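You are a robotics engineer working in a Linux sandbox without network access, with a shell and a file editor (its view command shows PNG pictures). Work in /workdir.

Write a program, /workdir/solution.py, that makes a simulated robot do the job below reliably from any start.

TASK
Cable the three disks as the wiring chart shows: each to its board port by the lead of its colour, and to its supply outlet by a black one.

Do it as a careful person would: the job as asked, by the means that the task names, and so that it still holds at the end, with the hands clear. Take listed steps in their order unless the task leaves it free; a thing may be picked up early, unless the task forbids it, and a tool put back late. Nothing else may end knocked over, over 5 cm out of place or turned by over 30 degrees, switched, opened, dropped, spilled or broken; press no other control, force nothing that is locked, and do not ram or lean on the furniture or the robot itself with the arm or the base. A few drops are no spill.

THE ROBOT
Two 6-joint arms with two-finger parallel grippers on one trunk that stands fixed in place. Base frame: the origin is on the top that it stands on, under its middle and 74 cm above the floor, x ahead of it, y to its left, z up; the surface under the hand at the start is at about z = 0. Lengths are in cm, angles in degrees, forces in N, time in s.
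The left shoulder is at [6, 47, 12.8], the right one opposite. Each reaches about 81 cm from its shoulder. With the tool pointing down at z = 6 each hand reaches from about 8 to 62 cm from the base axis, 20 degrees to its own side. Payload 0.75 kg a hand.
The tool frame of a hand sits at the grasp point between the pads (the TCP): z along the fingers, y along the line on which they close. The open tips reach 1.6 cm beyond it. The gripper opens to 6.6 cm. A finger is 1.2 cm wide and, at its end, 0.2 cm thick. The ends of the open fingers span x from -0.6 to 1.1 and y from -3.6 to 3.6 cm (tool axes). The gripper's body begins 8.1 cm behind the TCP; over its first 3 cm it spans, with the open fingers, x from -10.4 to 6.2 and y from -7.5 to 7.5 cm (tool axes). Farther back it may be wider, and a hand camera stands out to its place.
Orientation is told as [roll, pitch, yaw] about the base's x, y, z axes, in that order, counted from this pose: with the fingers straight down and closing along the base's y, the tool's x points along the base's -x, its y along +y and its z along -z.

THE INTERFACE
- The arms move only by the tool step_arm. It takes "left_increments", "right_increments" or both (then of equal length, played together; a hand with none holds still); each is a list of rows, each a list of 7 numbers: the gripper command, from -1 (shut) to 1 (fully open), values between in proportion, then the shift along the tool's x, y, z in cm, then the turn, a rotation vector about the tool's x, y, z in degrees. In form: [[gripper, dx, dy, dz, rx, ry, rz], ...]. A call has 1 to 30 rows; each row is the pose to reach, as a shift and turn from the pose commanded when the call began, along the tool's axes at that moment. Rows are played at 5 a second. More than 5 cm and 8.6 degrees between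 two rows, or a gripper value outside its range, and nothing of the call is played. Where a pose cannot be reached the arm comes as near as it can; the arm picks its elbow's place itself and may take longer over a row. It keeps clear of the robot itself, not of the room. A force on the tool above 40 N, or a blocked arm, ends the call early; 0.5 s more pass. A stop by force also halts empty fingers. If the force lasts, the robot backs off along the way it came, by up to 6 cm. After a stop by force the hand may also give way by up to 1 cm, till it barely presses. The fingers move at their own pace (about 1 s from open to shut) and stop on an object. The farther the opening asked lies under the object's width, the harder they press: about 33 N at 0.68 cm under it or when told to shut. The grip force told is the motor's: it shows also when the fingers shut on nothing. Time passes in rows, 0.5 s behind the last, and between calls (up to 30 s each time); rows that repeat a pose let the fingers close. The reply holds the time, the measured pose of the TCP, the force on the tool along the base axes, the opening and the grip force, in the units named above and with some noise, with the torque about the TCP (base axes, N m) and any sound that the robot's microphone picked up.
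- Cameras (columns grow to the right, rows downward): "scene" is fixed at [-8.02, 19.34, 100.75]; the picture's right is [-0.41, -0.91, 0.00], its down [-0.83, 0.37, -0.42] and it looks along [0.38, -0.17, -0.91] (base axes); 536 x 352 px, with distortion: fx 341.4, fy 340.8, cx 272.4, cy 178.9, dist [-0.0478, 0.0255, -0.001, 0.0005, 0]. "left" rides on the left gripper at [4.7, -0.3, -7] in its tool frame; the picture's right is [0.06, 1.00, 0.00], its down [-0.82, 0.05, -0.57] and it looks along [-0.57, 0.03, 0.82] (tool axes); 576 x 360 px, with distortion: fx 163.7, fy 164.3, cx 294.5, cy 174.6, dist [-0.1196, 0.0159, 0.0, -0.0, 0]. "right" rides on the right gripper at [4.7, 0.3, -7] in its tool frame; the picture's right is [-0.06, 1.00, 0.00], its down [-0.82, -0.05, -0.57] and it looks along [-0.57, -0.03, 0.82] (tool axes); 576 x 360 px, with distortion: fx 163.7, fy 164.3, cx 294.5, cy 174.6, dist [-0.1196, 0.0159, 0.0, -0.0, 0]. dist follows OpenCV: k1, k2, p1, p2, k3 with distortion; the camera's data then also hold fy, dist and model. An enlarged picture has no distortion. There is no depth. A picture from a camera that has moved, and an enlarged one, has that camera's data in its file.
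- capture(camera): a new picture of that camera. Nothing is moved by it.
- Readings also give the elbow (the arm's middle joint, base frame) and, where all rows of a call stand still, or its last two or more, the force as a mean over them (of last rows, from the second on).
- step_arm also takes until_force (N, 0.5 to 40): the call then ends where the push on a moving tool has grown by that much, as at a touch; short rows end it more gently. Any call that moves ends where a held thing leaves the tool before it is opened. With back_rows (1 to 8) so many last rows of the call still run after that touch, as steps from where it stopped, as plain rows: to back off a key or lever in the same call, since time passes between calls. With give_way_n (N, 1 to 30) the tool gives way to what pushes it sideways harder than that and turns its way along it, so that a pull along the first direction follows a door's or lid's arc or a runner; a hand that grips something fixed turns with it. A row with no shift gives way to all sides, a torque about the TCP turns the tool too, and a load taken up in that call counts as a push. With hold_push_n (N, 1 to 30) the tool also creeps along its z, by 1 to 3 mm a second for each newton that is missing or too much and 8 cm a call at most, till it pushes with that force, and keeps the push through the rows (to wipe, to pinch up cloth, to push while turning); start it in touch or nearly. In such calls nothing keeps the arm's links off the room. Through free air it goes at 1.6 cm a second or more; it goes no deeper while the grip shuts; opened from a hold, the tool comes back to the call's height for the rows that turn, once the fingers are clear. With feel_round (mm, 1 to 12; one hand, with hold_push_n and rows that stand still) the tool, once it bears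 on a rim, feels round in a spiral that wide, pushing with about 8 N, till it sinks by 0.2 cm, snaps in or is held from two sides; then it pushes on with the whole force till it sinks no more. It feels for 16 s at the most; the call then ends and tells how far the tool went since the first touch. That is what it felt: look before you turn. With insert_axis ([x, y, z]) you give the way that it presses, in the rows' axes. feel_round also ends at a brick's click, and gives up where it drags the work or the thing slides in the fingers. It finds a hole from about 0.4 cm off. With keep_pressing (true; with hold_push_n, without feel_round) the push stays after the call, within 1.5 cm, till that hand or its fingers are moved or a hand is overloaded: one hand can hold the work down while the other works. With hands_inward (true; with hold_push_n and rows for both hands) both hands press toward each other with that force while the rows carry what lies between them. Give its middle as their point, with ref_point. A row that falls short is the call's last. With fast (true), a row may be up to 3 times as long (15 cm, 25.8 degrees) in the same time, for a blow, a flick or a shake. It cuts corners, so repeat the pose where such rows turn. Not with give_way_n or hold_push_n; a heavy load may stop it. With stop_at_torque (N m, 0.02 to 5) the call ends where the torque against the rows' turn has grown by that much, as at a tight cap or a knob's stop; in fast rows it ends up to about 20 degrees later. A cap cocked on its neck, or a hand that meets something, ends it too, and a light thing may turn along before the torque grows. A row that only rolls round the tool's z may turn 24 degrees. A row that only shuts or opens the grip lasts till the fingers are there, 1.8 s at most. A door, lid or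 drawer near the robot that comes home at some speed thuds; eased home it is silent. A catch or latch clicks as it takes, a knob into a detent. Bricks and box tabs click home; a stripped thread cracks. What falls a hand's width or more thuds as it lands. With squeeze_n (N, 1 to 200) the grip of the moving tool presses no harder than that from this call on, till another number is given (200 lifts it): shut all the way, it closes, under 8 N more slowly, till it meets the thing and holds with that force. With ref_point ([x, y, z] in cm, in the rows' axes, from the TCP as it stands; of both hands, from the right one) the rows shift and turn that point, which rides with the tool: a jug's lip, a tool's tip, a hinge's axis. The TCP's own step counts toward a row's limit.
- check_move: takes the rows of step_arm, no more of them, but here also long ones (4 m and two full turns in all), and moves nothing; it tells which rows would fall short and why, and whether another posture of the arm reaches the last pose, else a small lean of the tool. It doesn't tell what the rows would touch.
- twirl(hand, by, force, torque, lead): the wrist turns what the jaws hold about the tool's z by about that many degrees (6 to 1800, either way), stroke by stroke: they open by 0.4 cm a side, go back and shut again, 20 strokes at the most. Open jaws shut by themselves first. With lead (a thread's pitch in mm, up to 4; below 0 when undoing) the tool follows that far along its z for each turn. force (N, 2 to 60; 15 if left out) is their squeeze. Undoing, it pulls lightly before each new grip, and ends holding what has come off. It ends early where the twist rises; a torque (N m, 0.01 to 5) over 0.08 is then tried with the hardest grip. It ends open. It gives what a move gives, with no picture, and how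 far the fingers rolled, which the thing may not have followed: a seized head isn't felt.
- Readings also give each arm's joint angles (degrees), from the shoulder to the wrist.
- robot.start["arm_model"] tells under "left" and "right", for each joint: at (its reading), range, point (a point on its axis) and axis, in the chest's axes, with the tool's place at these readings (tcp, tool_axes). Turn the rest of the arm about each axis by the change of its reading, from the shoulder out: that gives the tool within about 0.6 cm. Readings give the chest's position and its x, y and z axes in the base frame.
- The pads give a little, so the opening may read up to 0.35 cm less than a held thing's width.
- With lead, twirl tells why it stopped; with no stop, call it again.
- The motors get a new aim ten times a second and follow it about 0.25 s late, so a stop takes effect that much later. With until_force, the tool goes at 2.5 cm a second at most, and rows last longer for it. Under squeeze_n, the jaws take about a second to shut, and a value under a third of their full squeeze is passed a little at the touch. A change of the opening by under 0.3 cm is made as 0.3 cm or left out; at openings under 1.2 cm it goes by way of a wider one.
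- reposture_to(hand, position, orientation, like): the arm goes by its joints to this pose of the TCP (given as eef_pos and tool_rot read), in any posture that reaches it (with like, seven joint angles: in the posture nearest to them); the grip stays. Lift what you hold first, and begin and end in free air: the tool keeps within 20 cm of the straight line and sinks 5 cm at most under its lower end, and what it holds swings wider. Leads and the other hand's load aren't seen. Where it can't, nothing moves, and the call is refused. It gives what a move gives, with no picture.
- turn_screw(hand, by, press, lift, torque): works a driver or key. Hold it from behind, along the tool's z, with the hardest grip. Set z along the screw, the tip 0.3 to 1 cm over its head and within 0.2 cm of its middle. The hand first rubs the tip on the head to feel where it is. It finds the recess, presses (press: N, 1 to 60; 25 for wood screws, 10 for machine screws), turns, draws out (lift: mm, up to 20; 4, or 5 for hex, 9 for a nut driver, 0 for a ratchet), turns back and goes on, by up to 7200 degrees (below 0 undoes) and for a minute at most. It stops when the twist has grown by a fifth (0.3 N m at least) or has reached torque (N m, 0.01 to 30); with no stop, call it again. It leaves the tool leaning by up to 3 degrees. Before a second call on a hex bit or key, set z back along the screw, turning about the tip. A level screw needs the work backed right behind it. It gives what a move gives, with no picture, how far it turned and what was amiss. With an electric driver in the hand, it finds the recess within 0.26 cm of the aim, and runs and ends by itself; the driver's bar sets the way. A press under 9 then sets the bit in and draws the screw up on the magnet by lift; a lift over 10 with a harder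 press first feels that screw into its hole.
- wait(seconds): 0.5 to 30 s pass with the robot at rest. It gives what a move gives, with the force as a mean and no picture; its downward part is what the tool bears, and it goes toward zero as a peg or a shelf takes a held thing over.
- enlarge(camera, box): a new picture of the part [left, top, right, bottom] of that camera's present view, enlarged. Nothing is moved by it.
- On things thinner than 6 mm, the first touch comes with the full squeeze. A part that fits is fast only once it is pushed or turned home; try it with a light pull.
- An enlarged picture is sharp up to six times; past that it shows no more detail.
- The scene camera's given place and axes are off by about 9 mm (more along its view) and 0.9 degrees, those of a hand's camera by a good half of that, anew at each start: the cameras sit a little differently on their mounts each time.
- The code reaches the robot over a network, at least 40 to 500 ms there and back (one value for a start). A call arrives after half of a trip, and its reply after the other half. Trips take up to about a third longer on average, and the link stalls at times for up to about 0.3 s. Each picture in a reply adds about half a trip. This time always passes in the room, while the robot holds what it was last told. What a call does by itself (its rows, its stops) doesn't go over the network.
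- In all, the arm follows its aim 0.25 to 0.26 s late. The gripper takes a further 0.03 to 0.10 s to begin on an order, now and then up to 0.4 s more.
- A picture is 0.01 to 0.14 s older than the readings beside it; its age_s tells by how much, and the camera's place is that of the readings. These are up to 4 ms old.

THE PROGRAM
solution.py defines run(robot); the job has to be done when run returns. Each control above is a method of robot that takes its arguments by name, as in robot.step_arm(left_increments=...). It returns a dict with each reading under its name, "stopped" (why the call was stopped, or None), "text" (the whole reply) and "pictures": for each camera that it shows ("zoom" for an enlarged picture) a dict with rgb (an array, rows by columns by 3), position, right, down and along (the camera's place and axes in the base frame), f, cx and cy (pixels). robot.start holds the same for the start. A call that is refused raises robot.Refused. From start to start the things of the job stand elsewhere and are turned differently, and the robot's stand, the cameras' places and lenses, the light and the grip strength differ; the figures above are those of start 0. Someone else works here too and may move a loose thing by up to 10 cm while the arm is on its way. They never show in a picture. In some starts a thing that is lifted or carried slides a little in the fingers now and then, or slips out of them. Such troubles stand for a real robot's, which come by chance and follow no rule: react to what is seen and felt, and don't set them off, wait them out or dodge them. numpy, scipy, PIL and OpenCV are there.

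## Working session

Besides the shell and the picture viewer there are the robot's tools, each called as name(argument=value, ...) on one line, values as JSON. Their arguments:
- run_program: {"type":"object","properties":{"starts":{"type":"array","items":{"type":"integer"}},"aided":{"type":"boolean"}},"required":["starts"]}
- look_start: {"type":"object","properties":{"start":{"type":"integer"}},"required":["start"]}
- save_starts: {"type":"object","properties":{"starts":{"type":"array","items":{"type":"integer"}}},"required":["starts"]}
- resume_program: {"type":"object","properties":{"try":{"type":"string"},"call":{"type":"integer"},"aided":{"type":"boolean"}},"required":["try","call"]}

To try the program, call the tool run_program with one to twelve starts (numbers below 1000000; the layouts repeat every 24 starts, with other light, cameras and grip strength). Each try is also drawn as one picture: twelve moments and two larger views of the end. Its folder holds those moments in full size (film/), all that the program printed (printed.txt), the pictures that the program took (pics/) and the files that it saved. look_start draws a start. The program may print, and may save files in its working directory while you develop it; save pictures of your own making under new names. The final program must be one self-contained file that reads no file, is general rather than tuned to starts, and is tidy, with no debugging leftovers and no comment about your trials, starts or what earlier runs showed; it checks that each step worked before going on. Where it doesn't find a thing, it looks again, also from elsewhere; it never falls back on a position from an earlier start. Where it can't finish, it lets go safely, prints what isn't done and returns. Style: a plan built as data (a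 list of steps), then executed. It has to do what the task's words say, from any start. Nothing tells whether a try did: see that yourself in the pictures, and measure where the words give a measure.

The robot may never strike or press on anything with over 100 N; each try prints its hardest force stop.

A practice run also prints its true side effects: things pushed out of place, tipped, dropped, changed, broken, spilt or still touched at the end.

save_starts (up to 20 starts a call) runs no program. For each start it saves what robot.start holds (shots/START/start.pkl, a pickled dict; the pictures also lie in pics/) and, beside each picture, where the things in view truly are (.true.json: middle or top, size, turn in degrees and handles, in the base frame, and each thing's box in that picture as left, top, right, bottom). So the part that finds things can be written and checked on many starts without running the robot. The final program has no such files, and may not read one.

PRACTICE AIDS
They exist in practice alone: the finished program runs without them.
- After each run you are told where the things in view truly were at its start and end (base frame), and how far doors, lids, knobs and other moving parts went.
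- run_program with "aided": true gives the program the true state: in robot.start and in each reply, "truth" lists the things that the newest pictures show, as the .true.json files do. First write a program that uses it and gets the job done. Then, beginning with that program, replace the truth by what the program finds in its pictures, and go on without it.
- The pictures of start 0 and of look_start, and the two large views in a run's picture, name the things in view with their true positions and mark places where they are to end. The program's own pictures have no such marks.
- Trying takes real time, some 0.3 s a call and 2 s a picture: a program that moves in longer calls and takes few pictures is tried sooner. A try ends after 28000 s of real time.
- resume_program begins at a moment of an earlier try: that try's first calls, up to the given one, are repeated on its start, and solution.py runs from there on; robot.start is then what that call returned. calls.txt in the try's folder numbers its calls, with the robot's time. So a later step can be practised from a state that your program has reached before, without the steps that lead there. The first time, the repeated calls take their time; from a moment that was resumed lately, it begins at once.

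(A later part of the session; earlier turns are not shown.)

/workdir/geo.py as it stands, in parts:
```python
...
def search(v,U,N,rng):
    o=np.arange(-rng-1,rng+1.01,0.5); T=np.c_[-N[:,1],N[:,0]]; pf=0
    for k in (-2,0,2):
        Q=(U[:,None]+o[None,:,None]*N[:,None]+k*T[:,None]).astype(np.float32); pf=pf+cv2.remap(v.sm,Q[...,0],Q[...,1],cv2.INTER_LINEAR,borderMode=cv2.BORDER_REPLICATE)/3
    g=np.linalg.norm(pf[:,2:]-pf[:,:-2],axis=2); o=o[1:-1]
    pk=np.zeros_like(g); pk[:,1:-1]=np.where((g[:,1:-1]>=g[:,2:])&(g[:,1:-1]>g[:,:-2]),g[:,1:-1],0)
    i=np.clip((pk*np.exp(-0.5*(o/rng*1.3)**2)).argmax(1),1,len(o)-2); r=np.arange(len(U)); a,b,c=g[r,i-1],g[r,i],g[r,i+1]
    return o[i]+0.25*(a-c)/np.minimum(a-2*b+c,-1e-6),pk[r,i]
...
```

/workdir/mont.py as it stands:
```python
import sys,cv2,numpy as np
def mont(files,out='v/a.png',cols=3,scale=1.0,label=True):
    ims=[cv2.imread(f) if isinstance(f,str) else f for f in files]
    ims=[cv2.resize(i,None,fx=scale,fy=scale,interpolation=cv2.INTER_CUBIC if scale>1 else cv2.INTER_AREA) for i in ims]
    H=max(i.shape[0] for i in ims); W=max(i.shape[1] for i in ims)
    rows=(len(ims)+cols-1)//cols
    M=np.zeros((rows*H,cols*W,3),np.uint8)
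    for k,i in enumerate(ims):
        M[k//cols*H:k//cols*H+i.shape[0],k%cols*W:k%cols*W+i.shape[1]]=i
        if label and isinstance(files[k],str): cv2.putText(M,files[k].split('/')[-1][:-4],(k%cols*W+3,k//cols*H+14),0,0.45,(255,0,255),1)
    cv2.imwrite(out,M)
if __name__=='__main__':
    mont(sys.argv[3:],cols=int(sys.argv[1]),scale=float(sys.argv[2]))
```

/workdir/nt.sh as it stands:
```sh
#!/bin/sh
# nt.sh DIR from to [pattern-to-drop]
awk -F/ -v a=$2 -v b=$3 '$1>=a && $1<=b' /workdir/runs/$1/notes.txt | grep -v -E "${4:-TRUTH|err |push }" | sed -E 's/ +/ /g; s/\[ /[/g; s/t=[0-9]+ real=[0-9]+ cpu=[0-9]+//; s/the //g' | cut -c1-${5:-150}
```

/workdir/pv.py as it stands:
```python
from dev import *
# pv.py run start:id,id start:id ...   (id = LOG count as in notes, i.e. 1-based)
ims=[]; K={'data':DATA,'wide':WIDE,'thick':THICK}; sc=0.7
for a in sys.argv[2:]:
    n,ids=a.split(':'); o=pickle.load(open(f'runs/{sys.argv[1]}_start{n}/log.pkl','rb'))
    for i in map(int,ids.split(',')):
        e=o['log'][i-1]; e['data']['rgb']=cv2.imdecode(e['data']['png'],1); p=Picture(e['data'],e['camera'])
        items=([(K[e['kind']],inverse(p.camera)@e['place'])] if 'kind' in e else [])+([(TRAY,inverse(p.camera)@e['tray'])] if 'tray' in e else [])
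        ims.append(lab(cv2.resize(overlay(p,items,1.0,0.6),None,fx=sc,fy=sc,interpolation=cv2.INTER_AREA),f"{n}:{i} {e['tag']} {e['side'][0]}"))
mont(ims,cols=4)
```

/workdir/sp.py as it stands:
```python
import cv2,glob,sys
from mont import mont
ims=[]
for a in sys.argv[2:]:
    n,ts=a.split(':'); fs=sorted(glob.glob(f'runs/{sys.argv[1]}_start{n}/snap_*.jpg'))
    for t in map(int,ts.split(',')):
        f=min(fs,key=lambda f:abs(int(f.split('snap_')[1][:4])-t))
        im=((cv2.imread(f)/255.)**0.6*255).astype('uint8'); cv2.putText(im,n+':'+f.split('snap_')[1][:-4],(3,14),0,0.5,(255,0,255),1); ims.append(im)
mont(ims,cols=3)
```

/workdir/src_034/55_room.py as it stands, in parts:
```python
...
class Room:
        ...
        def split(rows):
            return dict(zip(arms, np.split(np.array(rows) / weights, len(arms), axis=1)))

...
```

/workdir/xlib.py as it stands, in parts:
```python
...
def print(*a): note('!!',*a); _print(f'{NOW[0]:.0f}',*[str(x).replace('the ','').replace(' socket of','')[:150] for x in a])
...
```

```bash
cd /workdir && ./nt.sh 034_start13 224 248 "xxx"; ./nt.sh 034_start20 258 282 xxx;  ./nt.sh 034_start7 225 270 xxx; python3 pv.py 034 13:37,38,39,40,41,42,43,44 20:40,41,42,48; ls v
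```

```text
224/105/35 above [('seated', array([8.9 , 1.72, 17.51])), ('held', array([0. , 8.2, 20.9]))]
224/106/36 tray 0.85 0.18
227/108/37 hold 1.48 0.86 [0.25 0.02 -0.01 -0.23 11.42 0.43] [0.17 -0.01 -2.09]
227/109/38 socket 0.63 [-0.03 0.18 -0.15 -0.06 0.34 -0.01]
227/109/38 spot (0, 0)
230/110/38 err [-0.04 -0.16 -0.14 0.21 0.1 0.14]
232/111/38 err [0.1 -0.11 0.03 0.31 -0.01 0.02]
233/112/38 err [0.05 0.11 0.08 -0.28 0.04 -0.04]
235/113/38 err [-0.16 -0.03 0.1 0.01 -0.08 -0.01]
238/115/38 push 4 [-0.09 -0.03 -0.57 -0.01 -0.39 0.4 ] [-0.5 0.4 9.3]
239/116/38 push 13 [-0.09 -0.02 -0.57 -0.01 -0.39 0.5 ] [1.6 -0.6 16.3]
241/117/38 push 21 [-0.09 -0.02 -0.57 -0.01 -0.39 0.5 ] [-0.7 -2.1 26.5]
242/118/38 push 28 [1.16 -0.02 0.99 -0.57 2.25 0.49] [-9. 0.6 18.4]
243/119/38 push 34 [1.37 0.02 1.8 -0.92 2.76 0.59] [-6.8 -6.4 24.4]
245/120/38 push 40 [1.36 0.01 1.81 -0.88 2.66 0.67] [-6.9 0.6 29.4]
247/121/38 pull 8 [0.27 0.34 -2.29 -1.24 0.69 -0.1 ] [1.2 0.8 -9.2]
248/123/39 hold 1.48 0.56 [-1.23 0.1 -2.55 -1.37 -77.13 -1.51] [0.76 -0.06 -1.27]
248/123/39 !! yellow lead from data socket of disk 2 to board port 2: plug has slid in fingers
248/124/39 TRUTH red:-17,21,0.4 red:-13,24,0.4 bla:-9,-28,0.4 bla:-5,-25,0.6 yel:9,2,12.8 yel:-0,8,7.6 bla:3,-25,0.4 bla:8,-24,0.6 blu:5,24,0.4 blu:10
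260/115/40 hold 1.49 1.0 [-0.02 -0.01 0.01 0.7 0.58 0.43] [-0.31 -0.01 -1.89]
260/116/41 socket 0.62 [-0.19 -0.06 -0.15 -0.1 0.25 -0.01]
260/116/41 spot (0, 0)
262/117/41 err [0.06 0.02 0.5 0.46 0.13 -0.11]
264/118/41 err [0.04 0.09 -0.06 -0.32 -0. -0.14]
266/119/41 err [0.15 -0.09 0.04 0.2 0.15 -0.01]
268/120/41 err [-0.1 0.09 -0.02 -0.33 -0.01 -0.03]
271/122/41 push 4 [-0.15 -0.06 -0.6 0.21 -0.62 -0.25] [-0.2 -3.2 7.7]
272/123/41 push 13 [-0.17 -0.07 -0.6 0.21 -0.62 -0.25] [-0.2 -5.3 15.3]
274/124/41 push 21 [-0.19 -0.08 -0.58 0.28 -0.62 -0.27] [1. 7.6 23.8]
275/125/41 push 28 [-0.21 -0.07 -0.6 0.28 -0.62 -0.27] [-1.2 -3.5 29. ]
277/126/41 push 34 [-0.23 -0.08 -0.6 0.27 -0.73 -0.27] [-0.9 4.2 37.4]
278/127/41 push 40 [0.69 -0.07 0.5 0.6 1.07 -0.18] [0. -1.9 34.1]
280/128/41 pull 8 [0.28 -0.39 -0.93 1.44 0.32 0.17] [0. -1.7 -7.1]
281/130/42 hold 1.49 0.74 [-1.82 0.03 -1.18 -0.76 -63.75 0.8 ] [0.03 -0.03 -1.67]
281/130/42 !! yellow lead from data socket of disk 2 to board port 2: plug has slid in fingers
281/131/42 TRUTH red:-8,23,0.3 red:-3,24,0.3 bla:-22,-15,0.3 bla:-17,-16,0.5 yel:0,8,6.1 yel:9,2,12.7 bla:1,-22,0.3 bla:5,-23,0.5 blu:10,25,0.3 blu:14
226/93/36 hold 1.48 0.98 [0.15 0.01 -0.08 -0.1 -0.15 -0.19] [-0.68 -0. -1.74]
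226/94/36 TRUTH red:-19,21,0.4 red:-15,23,0.4 bla:-11,-23,0.4 bla:-6,-21,0.6 yel:-21,5,41.9 yel:-18,8,9.0 bla:1,-26,0.4 bla:6,-24,0.6 blu:6,25,0.4 blu
226/94/36 PLUG_IN right data socket of disk 2 36 
248/98/36 above [('held', array([8.89, 1.8 , 30.25])), ('held', array([9.89, 19.8 , 21.25]))]
248/99/37 tray 0.0 0.0
252/101/38 hold 1.48 0.97 [0.06 0.01 -0.03 0.13 -0.59 0.31] [-0.76 -0.01 -1.7 ]
252/101/38 !! yellow lead from data socket of disk 2 to board port 2: plug has slid in fingers
252/102/38 TRUTH red:-19,21,0.4 red:-15,23,0.4 bla:-11,-23,0.4 bla:-6,-21,0.6 yel:10,20,16.5 yel:9,2,14.9 bla:1,-26,0.4 bla:6,-24,0.6 blu:6,25,0.4 blu
255/104/39 hold 1.48 0.93 [-0.03 -0. 0.02 -0.12 0.42 -0.04] [-0.71 -0.01 -1.73]
255/105/40 hold 1.48 0.92 [-0.1 -0. 0.05 -0.2 0.09 -0.67] [0.15 -0. -2.24]
255/105/40 PLUG_IN right data socket of disk 2 40 
258/106/40 above [('held', array([8.89, 1.8 , 30.25])), ('held', array([9.89, 19.8 , 21.25]))]
258/107/41 tray 0.11 23.98
263/109/42 hold 1.48 1.0 [0.04 0. -0.02 0.07 -0.76 0.02] [-0.77 -0.01 -1.7 ]
263/109/42 !! yellow lead from data socket of disk 2 to board port 2: plug has slid in fingers
263/110/42 TRUTH red:-19,21,0.4 red:-15,23,0.4 bla:-11,-23,0.4 bla:-6,-21,0.6 yel:10,20,16.6 yel:8,1,15.5 bla:1,-26,0.4 bla:6,-24,0.6 blu:6,25,0.4 blu
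266/112/43 hold 1.48 1.0 [-0. -0. -0. -0.04 -0.06 0.06] [-0.77 -0.01 -1.69]
266/113/44 hold 1.48 0.9 [0.02 0.01 -0.01 -0.13 -0.06 -0.18] [0.13 -0. -2.23]
266/113/44 LET_GO right data socket of disk 2 44 
a.png
b.png
b0.png
b5.png
s1.txt
```

View /workdir/v/a.png

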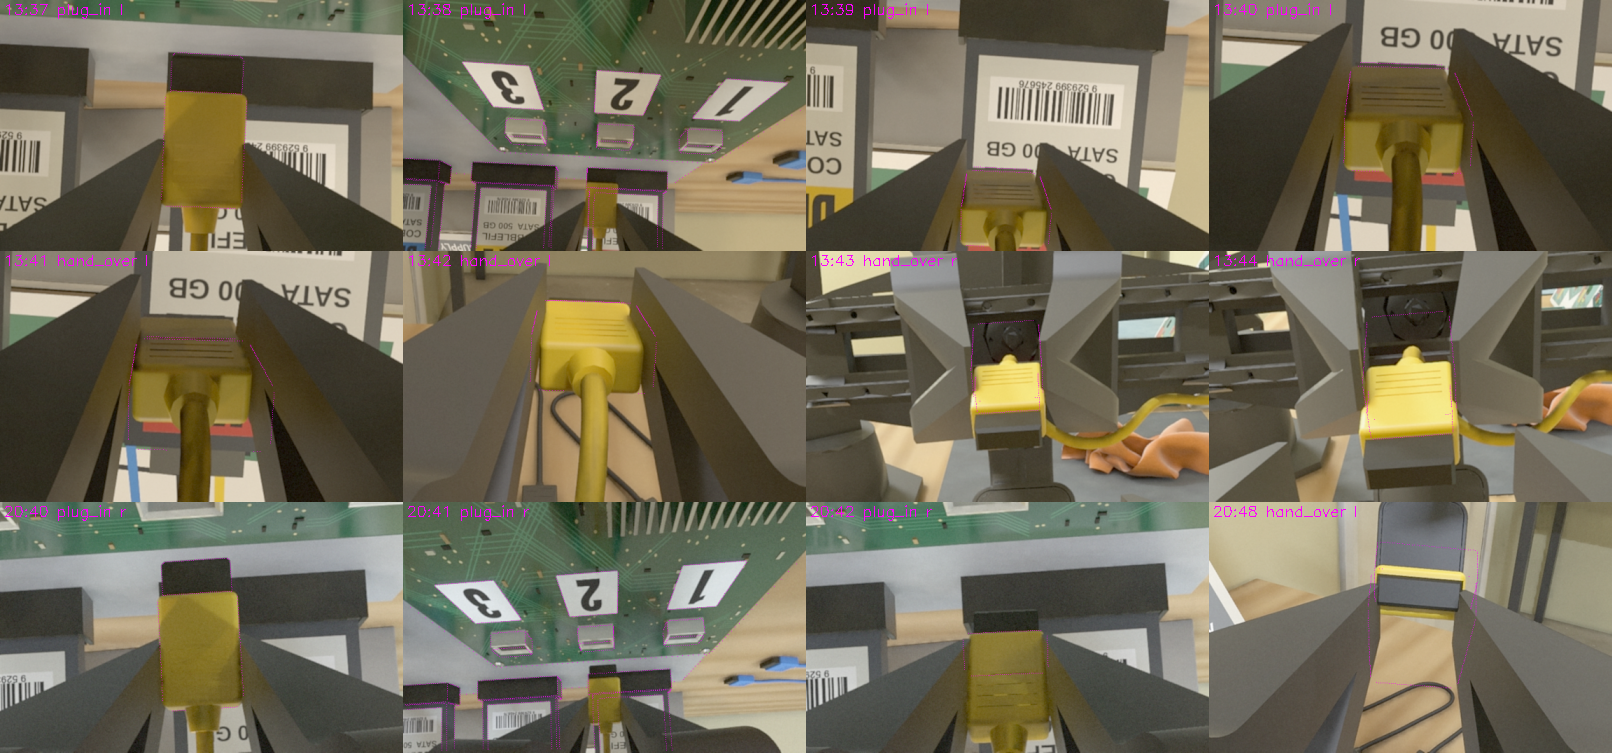

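```bash
cd /workdir && cat > ps.py <<'E'
import re,glob,sys,numpy as np
def nums(s): return [float(x) for x in re.findall(r'-?\d+\.?\d*(?:e-?\d+)?',s)]
def pushes(run):
  out=[]
  for f in sorted(glob.glob(f'runs/{run}_start*/notes.txt'),key=lambda f:int(re.search(r'start(\d+)',f)[1])):
    n=int(re.search(r'start(\d+)',f)[1]); cur=None
    for l in open(f):
        h,_,s=l.partition(' ')
        if s.startswith('PLUG_IN'): name=s.split()[1][0]+' '+re.sub(r'the |socket of |board |supply ','',' '.join(s.split(' t=')[0].split()[2:-1]))
        elif s.startswith('hold'): hold=nums(s)
        elif s.startswith('socket'): sock=nums(s); pic=int(h.split('/')[2])
        elif s.startswith('spot'): cur=dict(n=n,t=int(h.split('/')[0]),name=name,hold=hold,sock=sock,spot=nums(s),err=[],push=[],snap=False,pic=pic); out.append(cur)
        elif s.startswith('err'): cur['err'].append(nums(s))
        elif s.startswith('push'): cur['push'].append(nums(s))
        elif s.startswith('heard: snap') and cur: cur['snap']=True
  return out
if __name__=='__main__':
  for c in pushes(sys.argv[1]):
    p=np.array(c['push'])
    if len(p): print(c['n'],c['t'],c['name'].replace('disk ','').replace('power','pw').replace('data','dt').replace('outlet','out'),'OK' if c['snap'] else 'XX',f"s{c['sock'][0]:.2f} e{len(c['err'])}",f"{p[0,1]+0:+.2f} {p[0,2]:+.2f} z",' '.join(f'{-z*100:.0f}' for z in p[:,3]))
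E
python3 ps.py 034 | awk '{a[NR]=$0} END{h=int((NR+1)/2); for(i=1;i<=h;i++) printf "%-62s| %s\n",a[i],a[i+h]}' | sed -E 's/ +\|/ |/'
```

```text
4 198 r dt 2 OK s0.90 e3 +0.02 -0.02 z 52 42 -2 | 15 1439 l port 1 OK s0.68 e2 +0.00 +0.00 z 40 35 24 -1
4 229 l port 2 OK s0.74 e4 -0.05 -0.01 z 55 40 1 | 18 208 r dt 2 OK s0.89 e4 -0.03 +0.01 z 55 35 1
4 390 r dt 3 OK s0.93 e1 -0.05 -0.03 z 61 44 33 -1 | 18 251 l port 2 OK s0.63 e2 -0.05 +0.02 z 47 11 -10
4 425 l port 3 OK s0.67 e4 -0.02 -0.02 z 53 36 -3 | 18 403 r dt 3 OK s0.95 e2 -0.02 +0.02 z 47 2
4 580 r pw 3 OK s0.96 e4 -0.04 +0.00 z 63 47 36 -1 | 18 440 l port 3 OK s0.59 e4 -0.06 +0.02 z 48 36 19 -12
4 657 r out 3 OK s0.82 e2 -0.10 +0.00 z 48 43 28 -10 | 18 619 r pw 3 OK s0.94 e1 +0.01 -0.02 z 58 45 34 2
4 784 l pw 2 OK s0.88 e1 -0.04 +0.01 z 49 47 6 | 18 698 r out 3 OK s0.79 e2 -0.03 -0.02 z 49 30 -3
4 816 r out 2 OK s0.78 e4 -0.04 -0.04 z 51 27 -7 | 18 860 r pw 2 OK s0.81 e3 -0.02 -0.01 z 59 47 34 2
4 951 l pw 1 OK s0.82 e1 +0.00 -0.00 z 61 47 5 | 18 946 r out 2 OK s0.73 e3 -0.02 +0.00 z 47 26 -10
4 983 r out 1 OK s0.69 e3 -0.08 +0.01 z 57 40 29 -8 | 18 1084 l pw 1 OK s0.86 e4 -0.05 +0.02 z 60 42 30 -6
4 1137 l dt 1 OK s0.83 e4 -0.04 +0.02 z 61 43 5 | 18 1243 r out 1 OK s0.73 e4 -0.13 -0.05 z 52 27 21 -9
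4 1214 l port 1 OK s0.72 e3 +0.02 +0.03 z 56 38 2 | 18 1430 l dt 1 OK s0.90 e3 -0.07 +0.04 z 55 34 25 -6
6 198 r dt 2 OK s0.95 e4 -0.07 -0.00 z 55 37 -5 | 18 1473 r port 1 OK s0.60 e4 +0.01 +0.02 z 56 17 -3
6 233 l port 2 OK s0.61 e4 -0.06 +0.02 z 44 32 -7 | 19 198 r dt 2 OK s0.94 e4 -0.08 +0.03 z 54 4
6 368 r dt 3 OK s0.95 e4 -0.05 +0.02 z 54 39 26 -7 | 19 230 l port 2 OK s0.67 e4 +0.03 -0.01 z 53 33 -7
6 407 l port 3 OK s0.65 e4 -0.09 +0.02 z 53 43 28 -11 | 19 388 r dt 3 OK s0.96 e4 -0.08 +0.02 z 58 40 1
6 581 r pw 3 OK s0.93 e4 +0.00 +0.03 z 58 45 31 -1 | 19 431 l port 3 OK s0.69 e4 -0.02 -0.01 z 42 -7
6 661 r out 3 OK s0.81 e4 +0.01 -0.00 z 50 31 23 -8 | 19 590 r pw 3 OK s0.93 e2 -0.07 -0.01 z 59 54 40 2
6 853 l pw 2 OK s0.87 e4 -0.08 +0.01 z 61 44 32 -5 | 19 665 r out 3 OK s0.80 e3 -0.12 +0.03 z 42 32 6 -5
6 896 r out 2 OK s0.72 e4 +0.03 +0.04 z 45 28 -8 | 19 828 r pw 2 OK s0.85 e4 -0.15 +0.02 z 56 43 36 3
6 1053 l pw 1 OK s0.83 e2 -0.11 +0.00 z 53 35 29 -8 | 19 908 r out 2 OK s0.75 e4 -0.05 +0.01 z 49 35 -6
6 1090 r out 1 OK s0.66 e1 +0.03 -0.00 z 48 31 -9 | 19 1030 l pw 1 OK s0.84 e4 -0.04 +0.03 z 63 45 34 -1
7 358 r dt 2 OK s0.93 e4 -0.06 +0.02 z 58 6 | 19 1071 r out 1 OK s0.65 e4 +0.00 -0.00 z 51 12
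7 397 l port 2 OK s0.62 e4 -0.09 +0.01 z 53 29 -9 | 19 1208 l dt 1 OK s0.93 e1 -0.04 -0.01 z 54 41 32 -2
7 561 r dt 3 OK s0.94 e4 -0.14 +0.05 z 49 28 -3 | 19 1247 r port 1 OK s0.62 e4 +0.00 +0.02 z 54 37 31 -5
7 604 l port 3 OK s0.60 e2 -0.06 +0.00 z 63 30 28 -11 | 20 225 l dt 2 OK s0.92 e4 -0.11 -0.09 z 50 -2
7 870 r pw 3 OK s0.93 e4 -0.11 +0.02 z 57 51 37 7 | 20 260 r port 2 XX s0.62 e4 -0.15 -0.06 z 60 60 58 60 60 -50
7 956 r out 3 OK s0.83 e4 -0.12 +0.01 z 43 29 -9 | 20 628 r port 2 OK s0.62 e1 -0.06 -0.00 z 45 27 -6
7 1137 r pw 2 OK s0.82 e4 -0.05 +0.02 z 53 37 32 -3 | 20 757 r dt 3 OK s0.68 e3 -0.02 -0.01 z 77 43
7 1220 r out 2 OK s0.78 e4 -0.06 +0.03 z 45 31 21 -14 | 20 787 l port 3 OK s0.66 e4 -0.01 -0.04 z 53 32 -8
7 1364 l pw 1 OK s0.87 e4 -0.13 -0.03 z 55 32 23 -9 | 20 954 r pw 3 XX s0.41 e4 -0.12 +0.06 z 79 79 79 79 78
7 1411 r out 1 OK s0.69 e1 -0.11 +0.05 z 44 25 -10 | 20 973 r pw 3 OK s0.74 e4 -0.03 -0.02 z 89 80 47
7 1569 l dt 1 OK s0.86 e2 -0.15 -0.00 z 57 4 | 20 1054 r out 3 OK s0.72 e3 -0.10 +0.03 z 53 40 7
7 1604 r port 1 OK s0.62 e3 -0.01 +0.04 z 56 30 -7 | 20 1209 l pw 2 OK s0.84 e2 -0.05 -0.00 z 64 44 9
8 248 r dt 2 OK s0.92 e4 -0.03 +0.04 z 62 46 38 2 | 20 1245 r out 2 OK s0.68 e1 -0.02 +0.02 z 44 37 23 -13
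8 291 l port 2 OK s0.61 e4 -0.07 +0.01 z 56 40 25 -8 | 20 1391 l pw 1 OK s0.83 e3 -0.06 -0.05 z 59 38 35 -2
8 491 r dt 3 OK s0.95 e1 -0.01 +0.04 z 58 46 38 2 | 20 1550 r out 1 OK s0.66 e3 -0.08 -0.01 z 49 27 -5
8 523 l port 3 OK s0.65 e4 -0.05 +0.01 z 49 31 -9 | 20 1728 l dt 1 OK s0.87 e4 -0.05 -0.06 z 53 39 -0
8 712 r pw 3 OK s0.94 e1 -0.01 +0.04 z 55 43 38 0 | 20 1772 r port 1 OK s0.60 e4 -0.04 -0.02 z 47 22 -11
8 791 r out 3 OK s0.81 e4 -0.04 +0.02 z 39 33 -2 | 22 198 l dt 2 XX s0.90 e4 -0.06 -0.16 z 64 63 62 60 60
8 957 r pw 2 OK s0.85 e4 -0.05 +0.03 z 59 47 34 -0 | 22 217 l dt 2 OK s0.90 e2 -0.06 -0.04 z 41 -2
8 1054 r out 2 OK s0.77 e4 -0.01 +0.03 z 49 39 26 -6 | 22 249 r port 2 OK s0.62 e4 -0.04 +0.02 z 53 35 -5
8 1298 l pw 1 XX s0.88 e4 -0.08 -0.05 z 66 66 66 67 62 | 22 398 r dt 3 OK s0.97 e3 -0.11 -0.04 z 48 37 4
8 1320 l pw 1 OK s0.90 e4 -0.03 +0.03 z 62 47 5 | 22 430 l port 3 OK s0.64 e4 -0.06 -0.01 z 46 28 -12
8 1366 r out 1 OK s0.76 e2 -0.02 +0.07 z 53 0 | 22 600 r pw 3 OK s0.95 e3 -0.10 -0.01 z 52 42 30 -1
8 1506 l dt 1 OK s0.85 e3 -0.14 +0.03 z 50 -2 | 22 677 r out 3 OK s0.78 e1 -0.05 +0.02 z 42 31 -7
8 1539 r port 1 OK s0.63 e4 +0.04 +0.06 z 55 37 29 -7 | 22 833 r pw 2 OK s0.92 e4 -0.04 +0.02 z 53 45 30 0
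11 225 r dt 2 OK s0.90 e4 -0.06 -0.04 z 60 30 -2 | 22 916 r out 2 OK s0.73 e4 -0.12 -0.02 z 43 33 26 -9
11 262 l port 2 OK s0.62 e4 -0.03 -0.01 z 51 36 26 -4 | 22 1059 l pw 1 OK s0.91 e2 -0.10 -0.03 z 59 58 56 -13
11 426 r dt 3 OK s0.97 e3 -0.07 -0.05 z 48 -1 | 22 1204 r out 1 OK s0.67 e4 -0.06 +0.03 z 40 -1
11 462 l port 3 OK s0.63 e2 -0.05 +0.01 z 46 28 -7 | 22 1358 l dt 1 OK s0.78 e4 -0.10 +0.00 z 43 -0
11 738 r pw 3 OK s0.93 e1 -0.09 -0.02 z 53 42 35 -3 | 22 1392 r port 1 OK s0.60 e1 +0.00 +0.01 z 46 -6
11 817 r out 3 XX s0.78 e4 -0.07 +0.15 z 67 66 66 65 62 | 23 228 r dt 2 OK s0.87 e4 -0.01 +0.03 z 52 44 3
11 838 r out 3 OK s0.80 e2 -0.04 -0.04 z 49 35 32 28 10 -1 | 23 265 l port 2 OK s0.63 e2 -0.04 -0.00 z 44 34 -3
11 1072 l pw 2 OK s0.89 e2 -0.09 +0.00 z 58 42 33 -3 | 23 439 r dt 3 OK s0.93 e4 -0.03 -0.02 z 58 41 -0
11 1115 r out 2 OK s0.74 e3 -0.09 +0.01 z 44 21 -8 | 23 567 l port 3 OK s0.64 e4 -0.08 +0.02 z 50 30 -6
11 1265 l pw 1 OK s0.88 e4 -0.12 +0.03 z 53 40 26 -3 | 23 737 r pw 3 OK s0.92 e4 -0.04 +0.03 z 58 42 36 1
11 1311 r out 1 OK s0.65 e2 -0.10 -0.02 z 52 42 19 1 | 23 829 r out 3 OK s0.81 e4 +0.01 -0.01 z 51 37 1
11 1507 l dt 1 OK s0.92 e3 -0.07 +0.01 z 57 41 0 | 23 970 l pw 2 OK s0.88 e4 -0.07 -0.01 z 53 42 4
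11 1590 l port 1 OK s0.67 e4 -0.01 +0.03 z 48 35 -3 | 23 1012 r out 2 OK s0.72 e4 +0.00 +0.01 z 52 38 -3
13 187 r dt 2 OK s0.95 e4 -0.08 +0.02 z 64 48 38 3 | 23 1172 l pw 1 OK s0.78 e4 -0.05 -0.01 z 62 52 37 1
13 227 l port 2 XX s0.63 e4 -0.09 -0.03 z 57 57 57 -99 -180 -181| 23 1218 r out 1 OK s0.68 e4 +0.01 -0.01 z 51 32 -1
13 692 r dt 3 OK s0.96 e2 -0.16 -0.01 z 50 35 0 | 23 1384 l dt 1 XX s0.82 e4 -0.34 +0.03 z 87 67 68 68 61
13 718 l port 3 OK s0.64 e3 -0.10 -0.01 z 57 37 26 -15 | 23 1405 l dt 1 XX s0.83 e2 -0.23 -0.17 z 99 93 68 67 68 64
13 855 r pw 3 OK s0.71 e4 +0.04 +0.02 z 93 68 50 | 23 1424 l dt 1 XX s0.81 e4 -0.08 -0.12 z 89 70 71 72 67
13 934 r out 3 OK s0.78 e3 -0.10 +0.02 z 45 30 -6 | 23 1445 l dt 1 XX s0.83 e4 -0.23 +0.21 z 68 67 69 69 66
13 1089 r pw 2 OK s0.87 e4 -0.10 -0.02 z 60 43 35 0 | 23 1466 l dt 1 XX s0.81 e4 -0.46 +0.24 z 78 68 69 69 69 67
13 1196 r out 2 OK s0.72 e4 -0.05 -0.01 z 46 24 -9 | 23 1488 l dt 1 XX s0.81 e4 -0.44 +0.19 z 69 70 70 69 70 67
13 1343 l pw 1 OK s0.85 e4 -0.10 +0.00 z 59 44 35 -2 | 23 1510 l dt 1 XX s0.81 e2 -0.11 -0.18 z 86 68 69 71 70 69
13 1387 r out 1 OK s0.69 e4 -0.07 +0.04 z 59 42 9 | 23 1529 l dt 1 XX s0.84 e4 -0.17 -0.05 z 88 81 65 66 65 58
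13 1514 l dt 1 OK s0.81 e4 -0.07 +0.00 z 56 43 -1 | 23 1551 l dt 1 XX s0.82 e4 -0.14 -0.36 z 95 89 79 80 74 89
13 1547 r port 1 OK s0.66 e4 -0.04 -0.02 z 50 7 | 23 1584 l dt 1 XX s0.82 e4 -0.30 +0.25 z 70 69 70 71 71
15 245 r dt 2 OK s0.94 e4 -0.05 +0.13 z 67 48 15 -3 | 23 1605 l dt 1 XX s0.82 e4 -0.35 +0.28 z 70 71 72 72 68
15 282 l port 2 OK s0.72 e4 +0.04 -0.01 z 43 12 -7 | 23 1626 l dt 1 XX s0.81 e3 -0.36 +0.29 z 73 73 73 74 67
15 460 r dt 3 OK s0.95 e4 -0.03 -0.00 z 53 37 -1 | 23 1645 l dt 1 XX s0.83 e4 -0.21 +0.27 z 71 71 71 70 70 64
15 500 l port 3 OK s0.69 e4 +0.02 +0.01 z 45 18 -7 | 23 1668 l dt 1 XX s0.81 e4 +0.02 -0.36 z 76 76 77 77 77 74
15 666 r pw 3 OK s0.93 e4 -0.10 -0.01 z 54 42 36 27 -5 | 23 1690 l dt 1 XX s0.84 e3 -0.29 +0.22 z 72 72 72 72 64
15 752 r out 3 OK s0.77 e4 -0.05 -0.04 z 53 34 -0 | 23 1709 l dt 1 XX s0.82 e4 -0.57 +0.32 z 74 74 75 75 76 66
15 897 l pw 2 OK s0.89 e4 -0.03 -0.00 z 56 37 35 -4 | 23 1731 l dt 1 XX s0.81 e4 -0.33 +0.23 z 75 75 75 76 76 66
15 941 r out 2 OK s0.77 e4 -0.14 -0.03 z 50 28 -6 | 23 1753 l dt 1 XX s0.82 e4 -0.37 +0.36 z 68 68 69 69 69
15 1125 l pw 1 OK s0.88 e4 +0.01 +0.02 z 50 45 36 0 | 23 2068 l dt 1 XX s0.85 e1 -0.29 +0.28 z 67 67 66 67 66
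15 1165 r out 1 OK s0.74 e4 +0.03 -0.04 z 54 37 1 | 23 2082 l dt 1 XX s0.82 e1 -0.38 +0.26 z 74 75 75 76 76 70
15 1348 l dt 1 OK s0.91 e4 +0.02 -0.03 z 58 42 23 -1 | 
```

```bash
cd /workdir && ./nt.sh 034_start23 1290 1470 "TRUTH|close in|push [123][1348]|push 40"; ./nt.sh 034_start23 1770 2100 "TRUTH|close in|push|pull"; grep '!!' runs/034_start23/notes.txt | head -4 | cut -c1-150;  python3 sp.py 034 23:1360,1573,1773
```

```text
1291/560/133 HAND_OVER right board port 1 133 
1291/561/134 hold 1.48 0.98 [0.16 0.02 -0. -0.35 4.41 0.23] [0.01 -0.01 -2.19]
1296/563/135 hold 1.48 0.95 [-0.01 -0.01 -0. 0.14 -0.46 0.22] [0.01 -0.01 -2.19]
1296/563/135 handing [16.42 13.34 38.63] [-0.41 -0.9 0.16] [47.4 -16.13 86.27 41.87 88.93 120.08]
1316/570/137 at grasp [-0. -0.09 0.07 0.08 -0.12 0.07] [-1.2 -13.9 -7.7]
1318/571/137 against giver [0.13 -0.55 -0.67 0.14 -2.17 -0.71] 1.48
1322/574/138 hold 1.48 0.93 [0.38 0.01 0.39 -0.78 1.92 0.4 ] [-0.42 0.02 -1.85]
1328/576/138 TAKE left data socket of disk 1 138 
1338/578/138 meeting [15.71 6. 17. ] 90.0 [72.74 2.37 51.93 14.56 69.22 -14.29]
1350/583/140 hanging 0.63 [0.9 0.49 -1.52] [0.08 0.02 -1. ] 2.93
1362/591/143 at grasp [-0.19 0.16 -0.08 -0.16 -0.25 0.02] [-1.8 6.6 1.2]
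1364/593/144 hold 1.48 0.92 [0.04 -0. -0.08 0.28 -0.22 0.14] [-0.45 -0. -2.11]
1364/594/144 PLUG_IN left data socket of disk 1 144 
1372/595/144 ASTRAY [('l', array([64., 12., 79., 129., -68., -109.]), array([3., -0., 9., -15., 15., 0.])), ('r', array([43., -5., 102., 23., 28., -28
1372/595/144 !! red lead from data socket of disk 1 to board port 1: stopped in row 25 (right hand): force on tool passed its limit at 40 N (readings 
1374/598/145 hold 1.48 0.97 [-0.02 -0.01 0. 0.07 -0.17 0.24] [-0.44 -0. -2.11]
1374/599/146 hold 1.51 0.8 [0.78 0.03 -0.95 0.07 45.44 2.86] [-0.2 0.02 -1.48]
1374/599/146 PLUG_IN left data socket of disk 1 146 
1374/599/146 RESYNC left False [66. 11. 88. 115. -53. -108.] [-0. 0. -0. -0. 0. 0.]
1377/600/146 RESYNC right False [51. -6. 92. 21. 33. -25.] [0. 0. -0. -1. 0. 0.]
1380/602/146 above [('held', array([8.89, 12.3 , 30.24])), ('pinched', array([12.89, 0.3 , 32.24]))]
1380/603/147 tray 0.14 26.61
1384/605/148 hold 1.48 0.92 [-0. -0. 0. 0.07 0.37 0.24] [-0.42 -0. -2.12]
1384/606/149 socket 0.82 [0.02 -0.02 -0.15 0. -0.06 0.09]
1384/606/149 spot (0, 0)
1388/607/149 err [0.08 -0.11 -0.27 0.29 -0.15 -0.11]
1390/608/149 err [-0.04 -0.02 -0.04 0.05 0.12 0.07]
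1392/609/149 err [0.01 0.09 0.03 -0.07 -0.09 -0.11]
1394/610/149 err [0.02 0.12 0.06 -0.1 0.22 -0.29]
1397/612/149 push 4 [-0.34 0.03 -0.87 -0.12 -0.95 0.17] [-0.7 5.6 10.9]
1403/616/149 ASTRAY [('l', array([64., 17., 97., 119., -54., -89.]), array([-0., -0., -0., -1., -0., -0.])), ('r', array([46., 3., 85., 12., 35., -16.
1403/616/149 !! press: stopped in row 3 (left hand): force on tool passed its limit at 41 N (readings are from after stop); commanded pose is now meas
1404/617/149 pull 8 [-0.48 0.37 -1.21 -0.32 -0.82 -0.52] [2.3 -4.1 -6.1]
1405/619/150 hold 1.48 0.92 [0.04 -0.01 -0.06 0.13 0.57 -0.23] [-0.45 -0. -2.07]
1405/620/151 socket 0.83 [0.03 -0.04 -0.12 -0. -0.05 0.09]
1405/620/151 spot (-0.1, 0)
1408/621/151 err [-0.06 -0.34 -1.22 1.27 -1.28 0.37]
1410/622/151 err [0.02 -0.02 -0.06 0.14 0.26 -0.17]
1414/624/151 push 4 [-0.23 -0.17 -0.99 0.42 -0.91 0.37] [-0.6 -2.8 13.1]
1421/629/151 ASTRAY [('l', array([64., 18., 97., 119., -54., -88.]), array([-0., -1., -0., -1., 0., 1.])), ('r', array([46., 3., 85., 12., 36., -16.])
1421/629/151 !! press: stopped in row 3 (left hand): force on tool passed its limit at 40 N (readings are from after stop); commanded pose is now meas
1422/630/151 pull 8 [-0.53 0.22 -1.19 -0.18 -0.71 -0.17] [1.7 -8.2 -3.9]
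1424/632/152 hold 1.48 0.99 [0.03 0.01 -0.06 -0.3 0.22 -0.12] [-0.47 -0. -2.01]
1424/633/153 socket 0.81 [0.03 -0.07 -0.14 0. -0.05 0.1 ]
1424/633/153 spot (0.1, 0)
1427/634/153 err [-0.13 0.24 0. -0.03 -0.28 0. ]
1429/635/153 err [-0.11 0.05 -0.05 -0.18 0.25 0.1 ]
1431/636/153 err [0.1 -0.11 0.08 -0.13 -0.15 -0.15]
1433/637/153 err [-0.08 -0.01 0. 0.11 0.06 0.07]
1436/639/153 push 4 [-0.08 -0.12 -0.89 0.06 -0.91 0.53] [-1.4 0.1 11.9]
1442/643/153 ASTRAY [('l', array([64., 18., 98., 118., -54., -87.]), array([0., -1., -1., -1., 1., -0.])), ('r', array([46., 3., 85., 12., 36., -16.])
1442/643/153 !! press: stopped in row 4 (left hand): force on tool passed its limit at 40 N (readings are from after stop); commanded pose is now meas
1443/644/153 pull 8 [0.25 -0.56 -1.01 0.27 -0.36 0.89] [1.3 0. -7.6]
1445/646/154 hold 1.48 0.96 [-0.03 0. -0.02 -0.11 0.03 0.12] [-0.45 -0. -1.99]
1445/647/155 socket 0.83 [0.04 -0.05 -0.12 -0.02 -0.06 0.09]
1445/647/155 spot (-0.2, 0)
1448/648/155 err [0.12 0.01 -0.03 0.2 0.1 -0.17]
1450/649/155 err [-0.07 0.03 -0.08 0.01 -0.12 0.32]
1452/650/155 err [0.06 0.09 0.09 -0.22 0.08 -0.22]
1454/651/155 err [-0.09 -0.16 0.03 -0.02 0.09 0.23]
1457/653/155 push 4 [-0.23 0.21 -0.68 -0.11 -0.78 -0.33] [-0.3 1.2 11.9]
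1463/657/155 ASTRAY [('l', array([64., 18., 98., 118., -54., -87.]), array([-0., -1., -1., -1., -0., 0.])), ('r', array([46., 3., 85., 12., 36., -16.]
1463/657/155 !! press: stopped in row 3 (left hand): force on tool passed its limit at 41 N (readings are from after stop); commanded pose is now meas
1464/658/155 pull 8 [-0.44 0.31 -1.01 -0.57 -0.88 -0.53] [0.8 -1.5 -6.8]
1466/660/156 hold 1.48 0.89 [-0.01 0. -0. 0. 0.64 -0.53] [-0.41 -0.01 -1.99]
1466/661/157 socket 0.81 [0.02 -0.05 -0.14 -0.02 -0.05 0.09]
1466/661/157 spot (0.2, 0)
1469/662/157 err [0.05 0.04 -0.05 0.26 -0.21 0.02]
1772/866/186 ASTRAY [('l', array([65., 19., 101., 108., -54., -77.]), array([-0., -1., -0., -1., -0., 0.])), ('r', array([46., 3., 90., 15., 30., -19.
1772/866/186 !! press: stopped in row 4 (left hand): force on tool passed its limit at 40 N (readings are from after stop); commanded pose is now meas
1773/867/186 !! red lead from data socket of disk 1 to board port 1: plug doesn't go into data socket of disk 1
1775/870/187 hold 1.48 0.95 [0.01 0. -0.01 -0.09 -0.03 0.07] [-0.53 -0.01 -1.56]
1775/871/188 hold 1.48 0.94 [0.01 -0.02 -0.07 1.27 0.14 0.22] [-0.17 -0.05 -1.53]
1775/871/188 RESYNC right False [46. 3. 90. 15. 30. -19.] [0. 0. -0. 0. -0. -0.]
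1779/872/188 RESYNC left False [65. 18. 100. 107. -54. -78.] [0. 0. -0. -0. -0. 0.]
1903/904/194 SCAN  [('redd', 0.8, 9.0, -4.0)]
1903/904/194 PICK left board port 1 194 
1926/914/197 at grasp [-0.17 0.07 0.09 -0.19 -0.39 0.16] [-1.1 7. 5.2]
1927/916/198 hold 1.48 0.97 [0.02 0.03 -0.02 -0.38 -0.35 0.49] [-0.33 -0.01 -2.28]
1957/928/198 HAND_OVER right board port 1 198 
1957/929/199 hold 1.48 0.97 [0.09 0.01 -0. -0.26 3.64 0.18] [-0.28 -0.01 -2.3 ]
1972/932/200 hold 1.48 0.95 [0.07 0.04 0. -0.92 1.7 0.12] [0.28 0. -2.29]
1972/932/200 handing [11.34 -10.8 34.43] [-0.42 -0.88 -0.23] [77.06 35.46 88.32 160.58 95.66 -148.22]
1991/939/202 at grasp [0.07 0.06 0.09 -0.1 0.27 0.09] [-1.7 -7.6 -2.8]
1993/940/202 against giver [0.06 0.08 -0.02 0.01 -0.04 0.01] 1.48
1997/943/203 hold 1.48 0.85 [-1.44 -0.06 -0.69 0.04 -49.34 0.03] [0.35 0.06 -1.65]
2010/946/203 TAKE left data socket of disk 1 203 
2026/949/203 meeting [15.71 12. 17. ] 90.0 [74.33 2.71 70.09 34.6 27.96 -32.98]
2040/954/205 hanging 0.45 [-3.38 2.79 1.01] [0.4 -0.17 -0.9 ] 28.32
2056/962/208 at grasp [-0.05 -0.11 0.11 0.32 0.37 0.24] [-0.2 9.3 -0.7]
2058/964/209 hold 1.48 0.99 [0.1 0.01 -0.04 -0.15 -0.1 -0.11] [-0.54 -0.01 -1.93]
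2058/965/209 PLUG_IN left data socket of disk 1 209 
2064/966/209 above [('held', array([8.89, 12.3 , 30.24])), ('pinched', array([6.89, -5.7 , 25.25]))]
2064/967/210 tray 0.19 27.22
2068/969/211 hold 1.48 0.91 [-0.02 -0. 0.01 0.12 -0.06 0.52] [-0.52 -0. -1.93]
2068/970/212 socket 0.85 [0. 0.09 -0.16 -0.16 -0.08 -0.08]
2068/970/212 spot (0, 0)
2071/971/212 err [-0.01 0.02 0.21 -0.4 0.12 0.38]
2080/977/212 ASTRAY [('l', array([63., 18., 97., -59., 56., 91.]), array([-0., -1., -0., -1., 0., -0.])), ('r', array([48., -5., 99., 13., 28., -17.])
2080/977/212 !! press: stopped in row 2 (left hand): force on tool passed its limit at 40 N (readings are from after stop); commanded pose is now meas
2082/980/213 hold 1.48 0.91 [0.03 -0.01 -0.01 0.17 0.45 0.05] [-0.53 -0. -1.92]
2082/981/214 socket 0.82 [0.01 0.04 -0.12 -0.15 -0.08 -0.06]
2082/981/214 spot (-0.1, 0)
2085/982/214 err [0.02 0.01 -0.19 0.59 0.01 -0.63]
2095/989/214 ASTRAY [('l', array([63., 19., 97., -60., 56., 91.]), array([-0., -1., -0., -1., -0., 0.])), ('r', array([48., -4., 99., 14., 28., -17.])
2095/989/214 !! press: stopped in row 3 (left hand): force on tool passed its limit at 41 N (readings are from after stop); commanded pose is now meas
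2098/992/215 hold 1.48 0.99 [0.01 -0. -0.04 0.03 0.15 0.07] [-0.53 -0. -1.89]
2098/993/216 socket 0.82 [0.02 0.04 -0.14 -0.14 -0.09 -0.09]
2098/993/216 spot (0.1, 0)
372/160/48 !! the blue lead from the data socket of disk 3 to board port 3: the right arm can't reach
464/202/57 !! the blue lead from the data socket of disk 3 to board port 3: the left arm can't reach board port 3
1372/595/144 !! the red lead from the data socket of disk 1 to board port 1: stopped in row 25 (right hand): the force on the tool passed its limit at
1403/616/149 !! press: stopped in row 3 (left hand): the force on the tool passed its limit at 41 N (the readings are from after the stop); the comman
```

View /workdir/v/a.png

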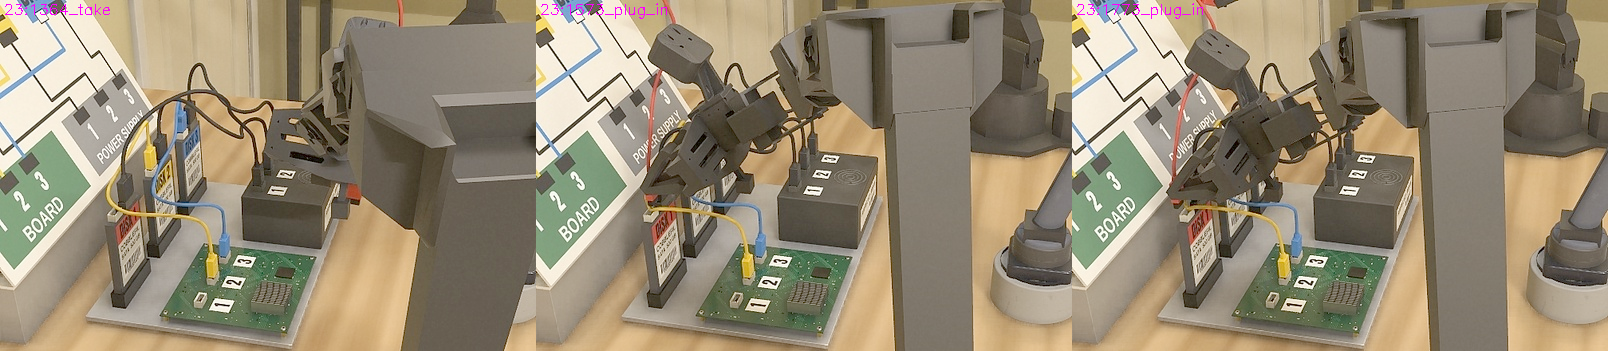

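```bash
cd /workdir && sed -i 's/sc=0.7/sc=float(os.environ.get("SC",0.7))/; s/^from dev import \*/from dev import *\nimport os/; s/cols=4/cols=int(os.environ.get("COLS",4))/' pv.py && SC=1 COLS=3 python3 pv.py 034 23:147,148,149,151,211,212
```

```text
(no output)
```

View /workdir/v/a.png

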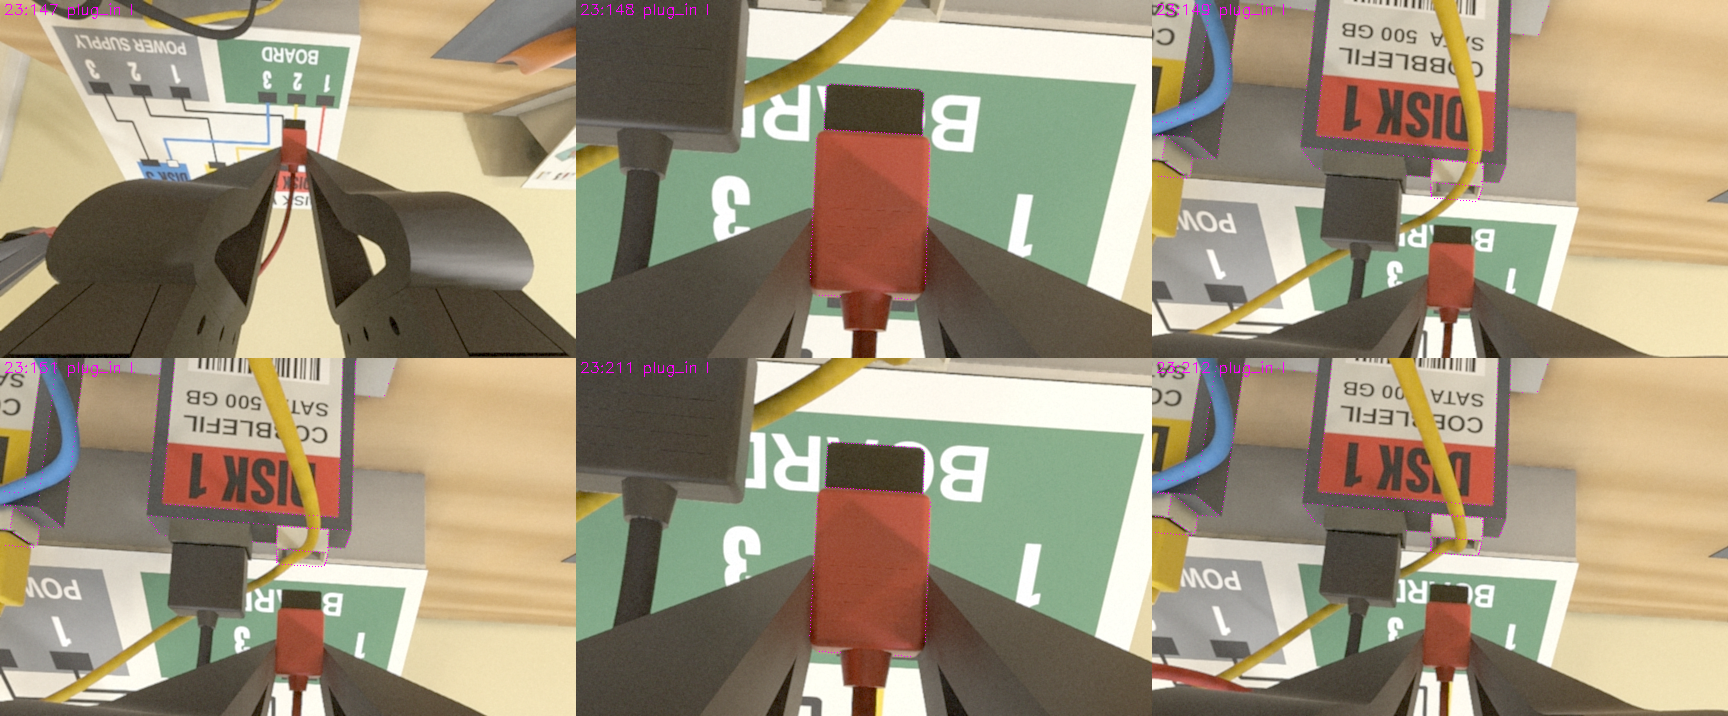

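```bash
cd /workdir && ./nt.sh 034_start6 1110 1520 "err |push |pull" 400| sed -E 's/TRUTH.*(red:[^ ]*) (.*)(red:[^ ]*).*/T \1 \3/; s/TRUTH.*(red:[^ ]*).*/T \1/' | cut -c1-150;  python3 sp.py 034 6:1150,1180,1199,1258,1356,1688; cp v/a.png v/b.png
```

```text
1110/496/118 T red:-19,13,0.4 red:-14,12,0.4
1118/500/120 SCAN  [('redd', 0.77, 14.0, 12.0), ('redd', 0.77, 9.0, 13.0)]
1118/500/120 PICK left board port 1 120 
1122/502/121 close in 1.0 [-0.06 0.05 -0.14 -0.79 -0.24 0.15]
1124/504/122 close in 0.98 [-0.02 -0.01 -0.05 -0.02 -0.02 0.28]
1127/506/122 at grasp [0.1 -0.02 -0.05 0.32 0.32 0.26] [0.9 0.8 5.5]
1129/508/123 hold 1.48 0.97 [-0.02 -0. 0.04 0.23 -0.51 -0.27] [-0.11 -0. -2.17]
1156/519/123 T red:-19,18,39.0 red:-18,22,6.6
1156/519/123 HAND_OVER right board port 1 123 
1156/520/124 hold 1.48 0.67 [0.05 0. 0. 0.01 2.21 -0.02] [-0.08 -0.01 -2.18]
1172/523/125 hold 1.48 1.0 [0.18 -0.01 0.01 0.13 1.37 -0.34] [-0.05 0.01 -2.19]
1172/523/125 handing [10.34 1.6 39.85] [0.42 -0.88 -0.23] [92.33 8.43 121.96 -164.48 97.69 158.95]
1180/526/126 close in 0.42 [0.02 -0.79 -0.61 -0.62 -0.15 -0.14]
1182/528/127 close in 0.0 [0. 0. 0. 0. 0. 0.]
1184/530/127 at grasp [0.12 -0.02 0.03 -0.32 -0.01 -0.08] [-3.5 -11.2 -4.6]
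1186/531/127 against giver [0.04 -0.07 -0.01 0.31 -0.01 -0.23] 1.48
1190/534/128 hold 1.48 0.85 [1.24 0.04 -0.65 -0.05 50. 0.02] [-0.16 -0.04 -1.36]
1199/535/128 ASTRAY [('l', array([62., -6., 121., -95., 99., 99.]), array([1., 1., 0., -2., 0., 2.])), ('r', array([64., -8., 104., 97., 50., 81.]), a
1199/535/128 !! red lead from data socket of disk 1 to board port 1: stopped in row 30 (right hand): held thing left tool; commanded pose is now measu
1199/536/128 T red:-8,14,19.6 red:1,33,29.7
1201/537/128 !! check_hold: right hand has no good hold of plug
1201/537/128 !! check_grip: right hand has no good hold of plug
1205/539/128 RESYNC left False [74. -4. 117. -94. 108. 96.] [0. 0. -0. -0. 0. 0.]
1217/544/128 RESYNC right False [54. -14. 104. 92. 59. 88.] [-0. -1. 0. 0. 0. -1.]
1239/552/130 !! heard: thud, thud scan
1258/560/134 SCAN  []
1258/560/134 !! red lead from data socket of disk 1 to board port 1: there is no way to fit it
1258/561/134 T red:17,10,0.9 red:17,26,1.5
1340/587/140 SCAN  [('redd', 0.74, 46.0, 26.0)]
1340/587/140 PICK left board port 1 140 
1356/591/141 close in 0.3 [0. -0.11 0.63 0.38 -0.01 -0.01]
1356/591/141 !! red lead from data socket of disk 1 to board port 1: plug isn't where it was
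1356/592/141 T red:17,10,0.9 red:17,26,1.5
1442/618/147 SCAN  []
1442/618/147 !! red lead from data socket of disk 1 to board port 1: there is no way to fit it
1442/619/147 T red:17,10,0.9 red:17,26,1.5
1494/640/153 SCAN  [('redd', 0.71, 46.0, 26.0)]
1494/640/153 PICK left board port 1 153 
1511/644/154 close in 0.27 [0.01 -0.01 0.02 -3.62 0.07 -0.02]
1511/644/154 !! red lead from data socket of disk 1 to board port 1: plug isn't where it was
1511/645/154 T red:17,10,0.9 red:17,26,1.5
```

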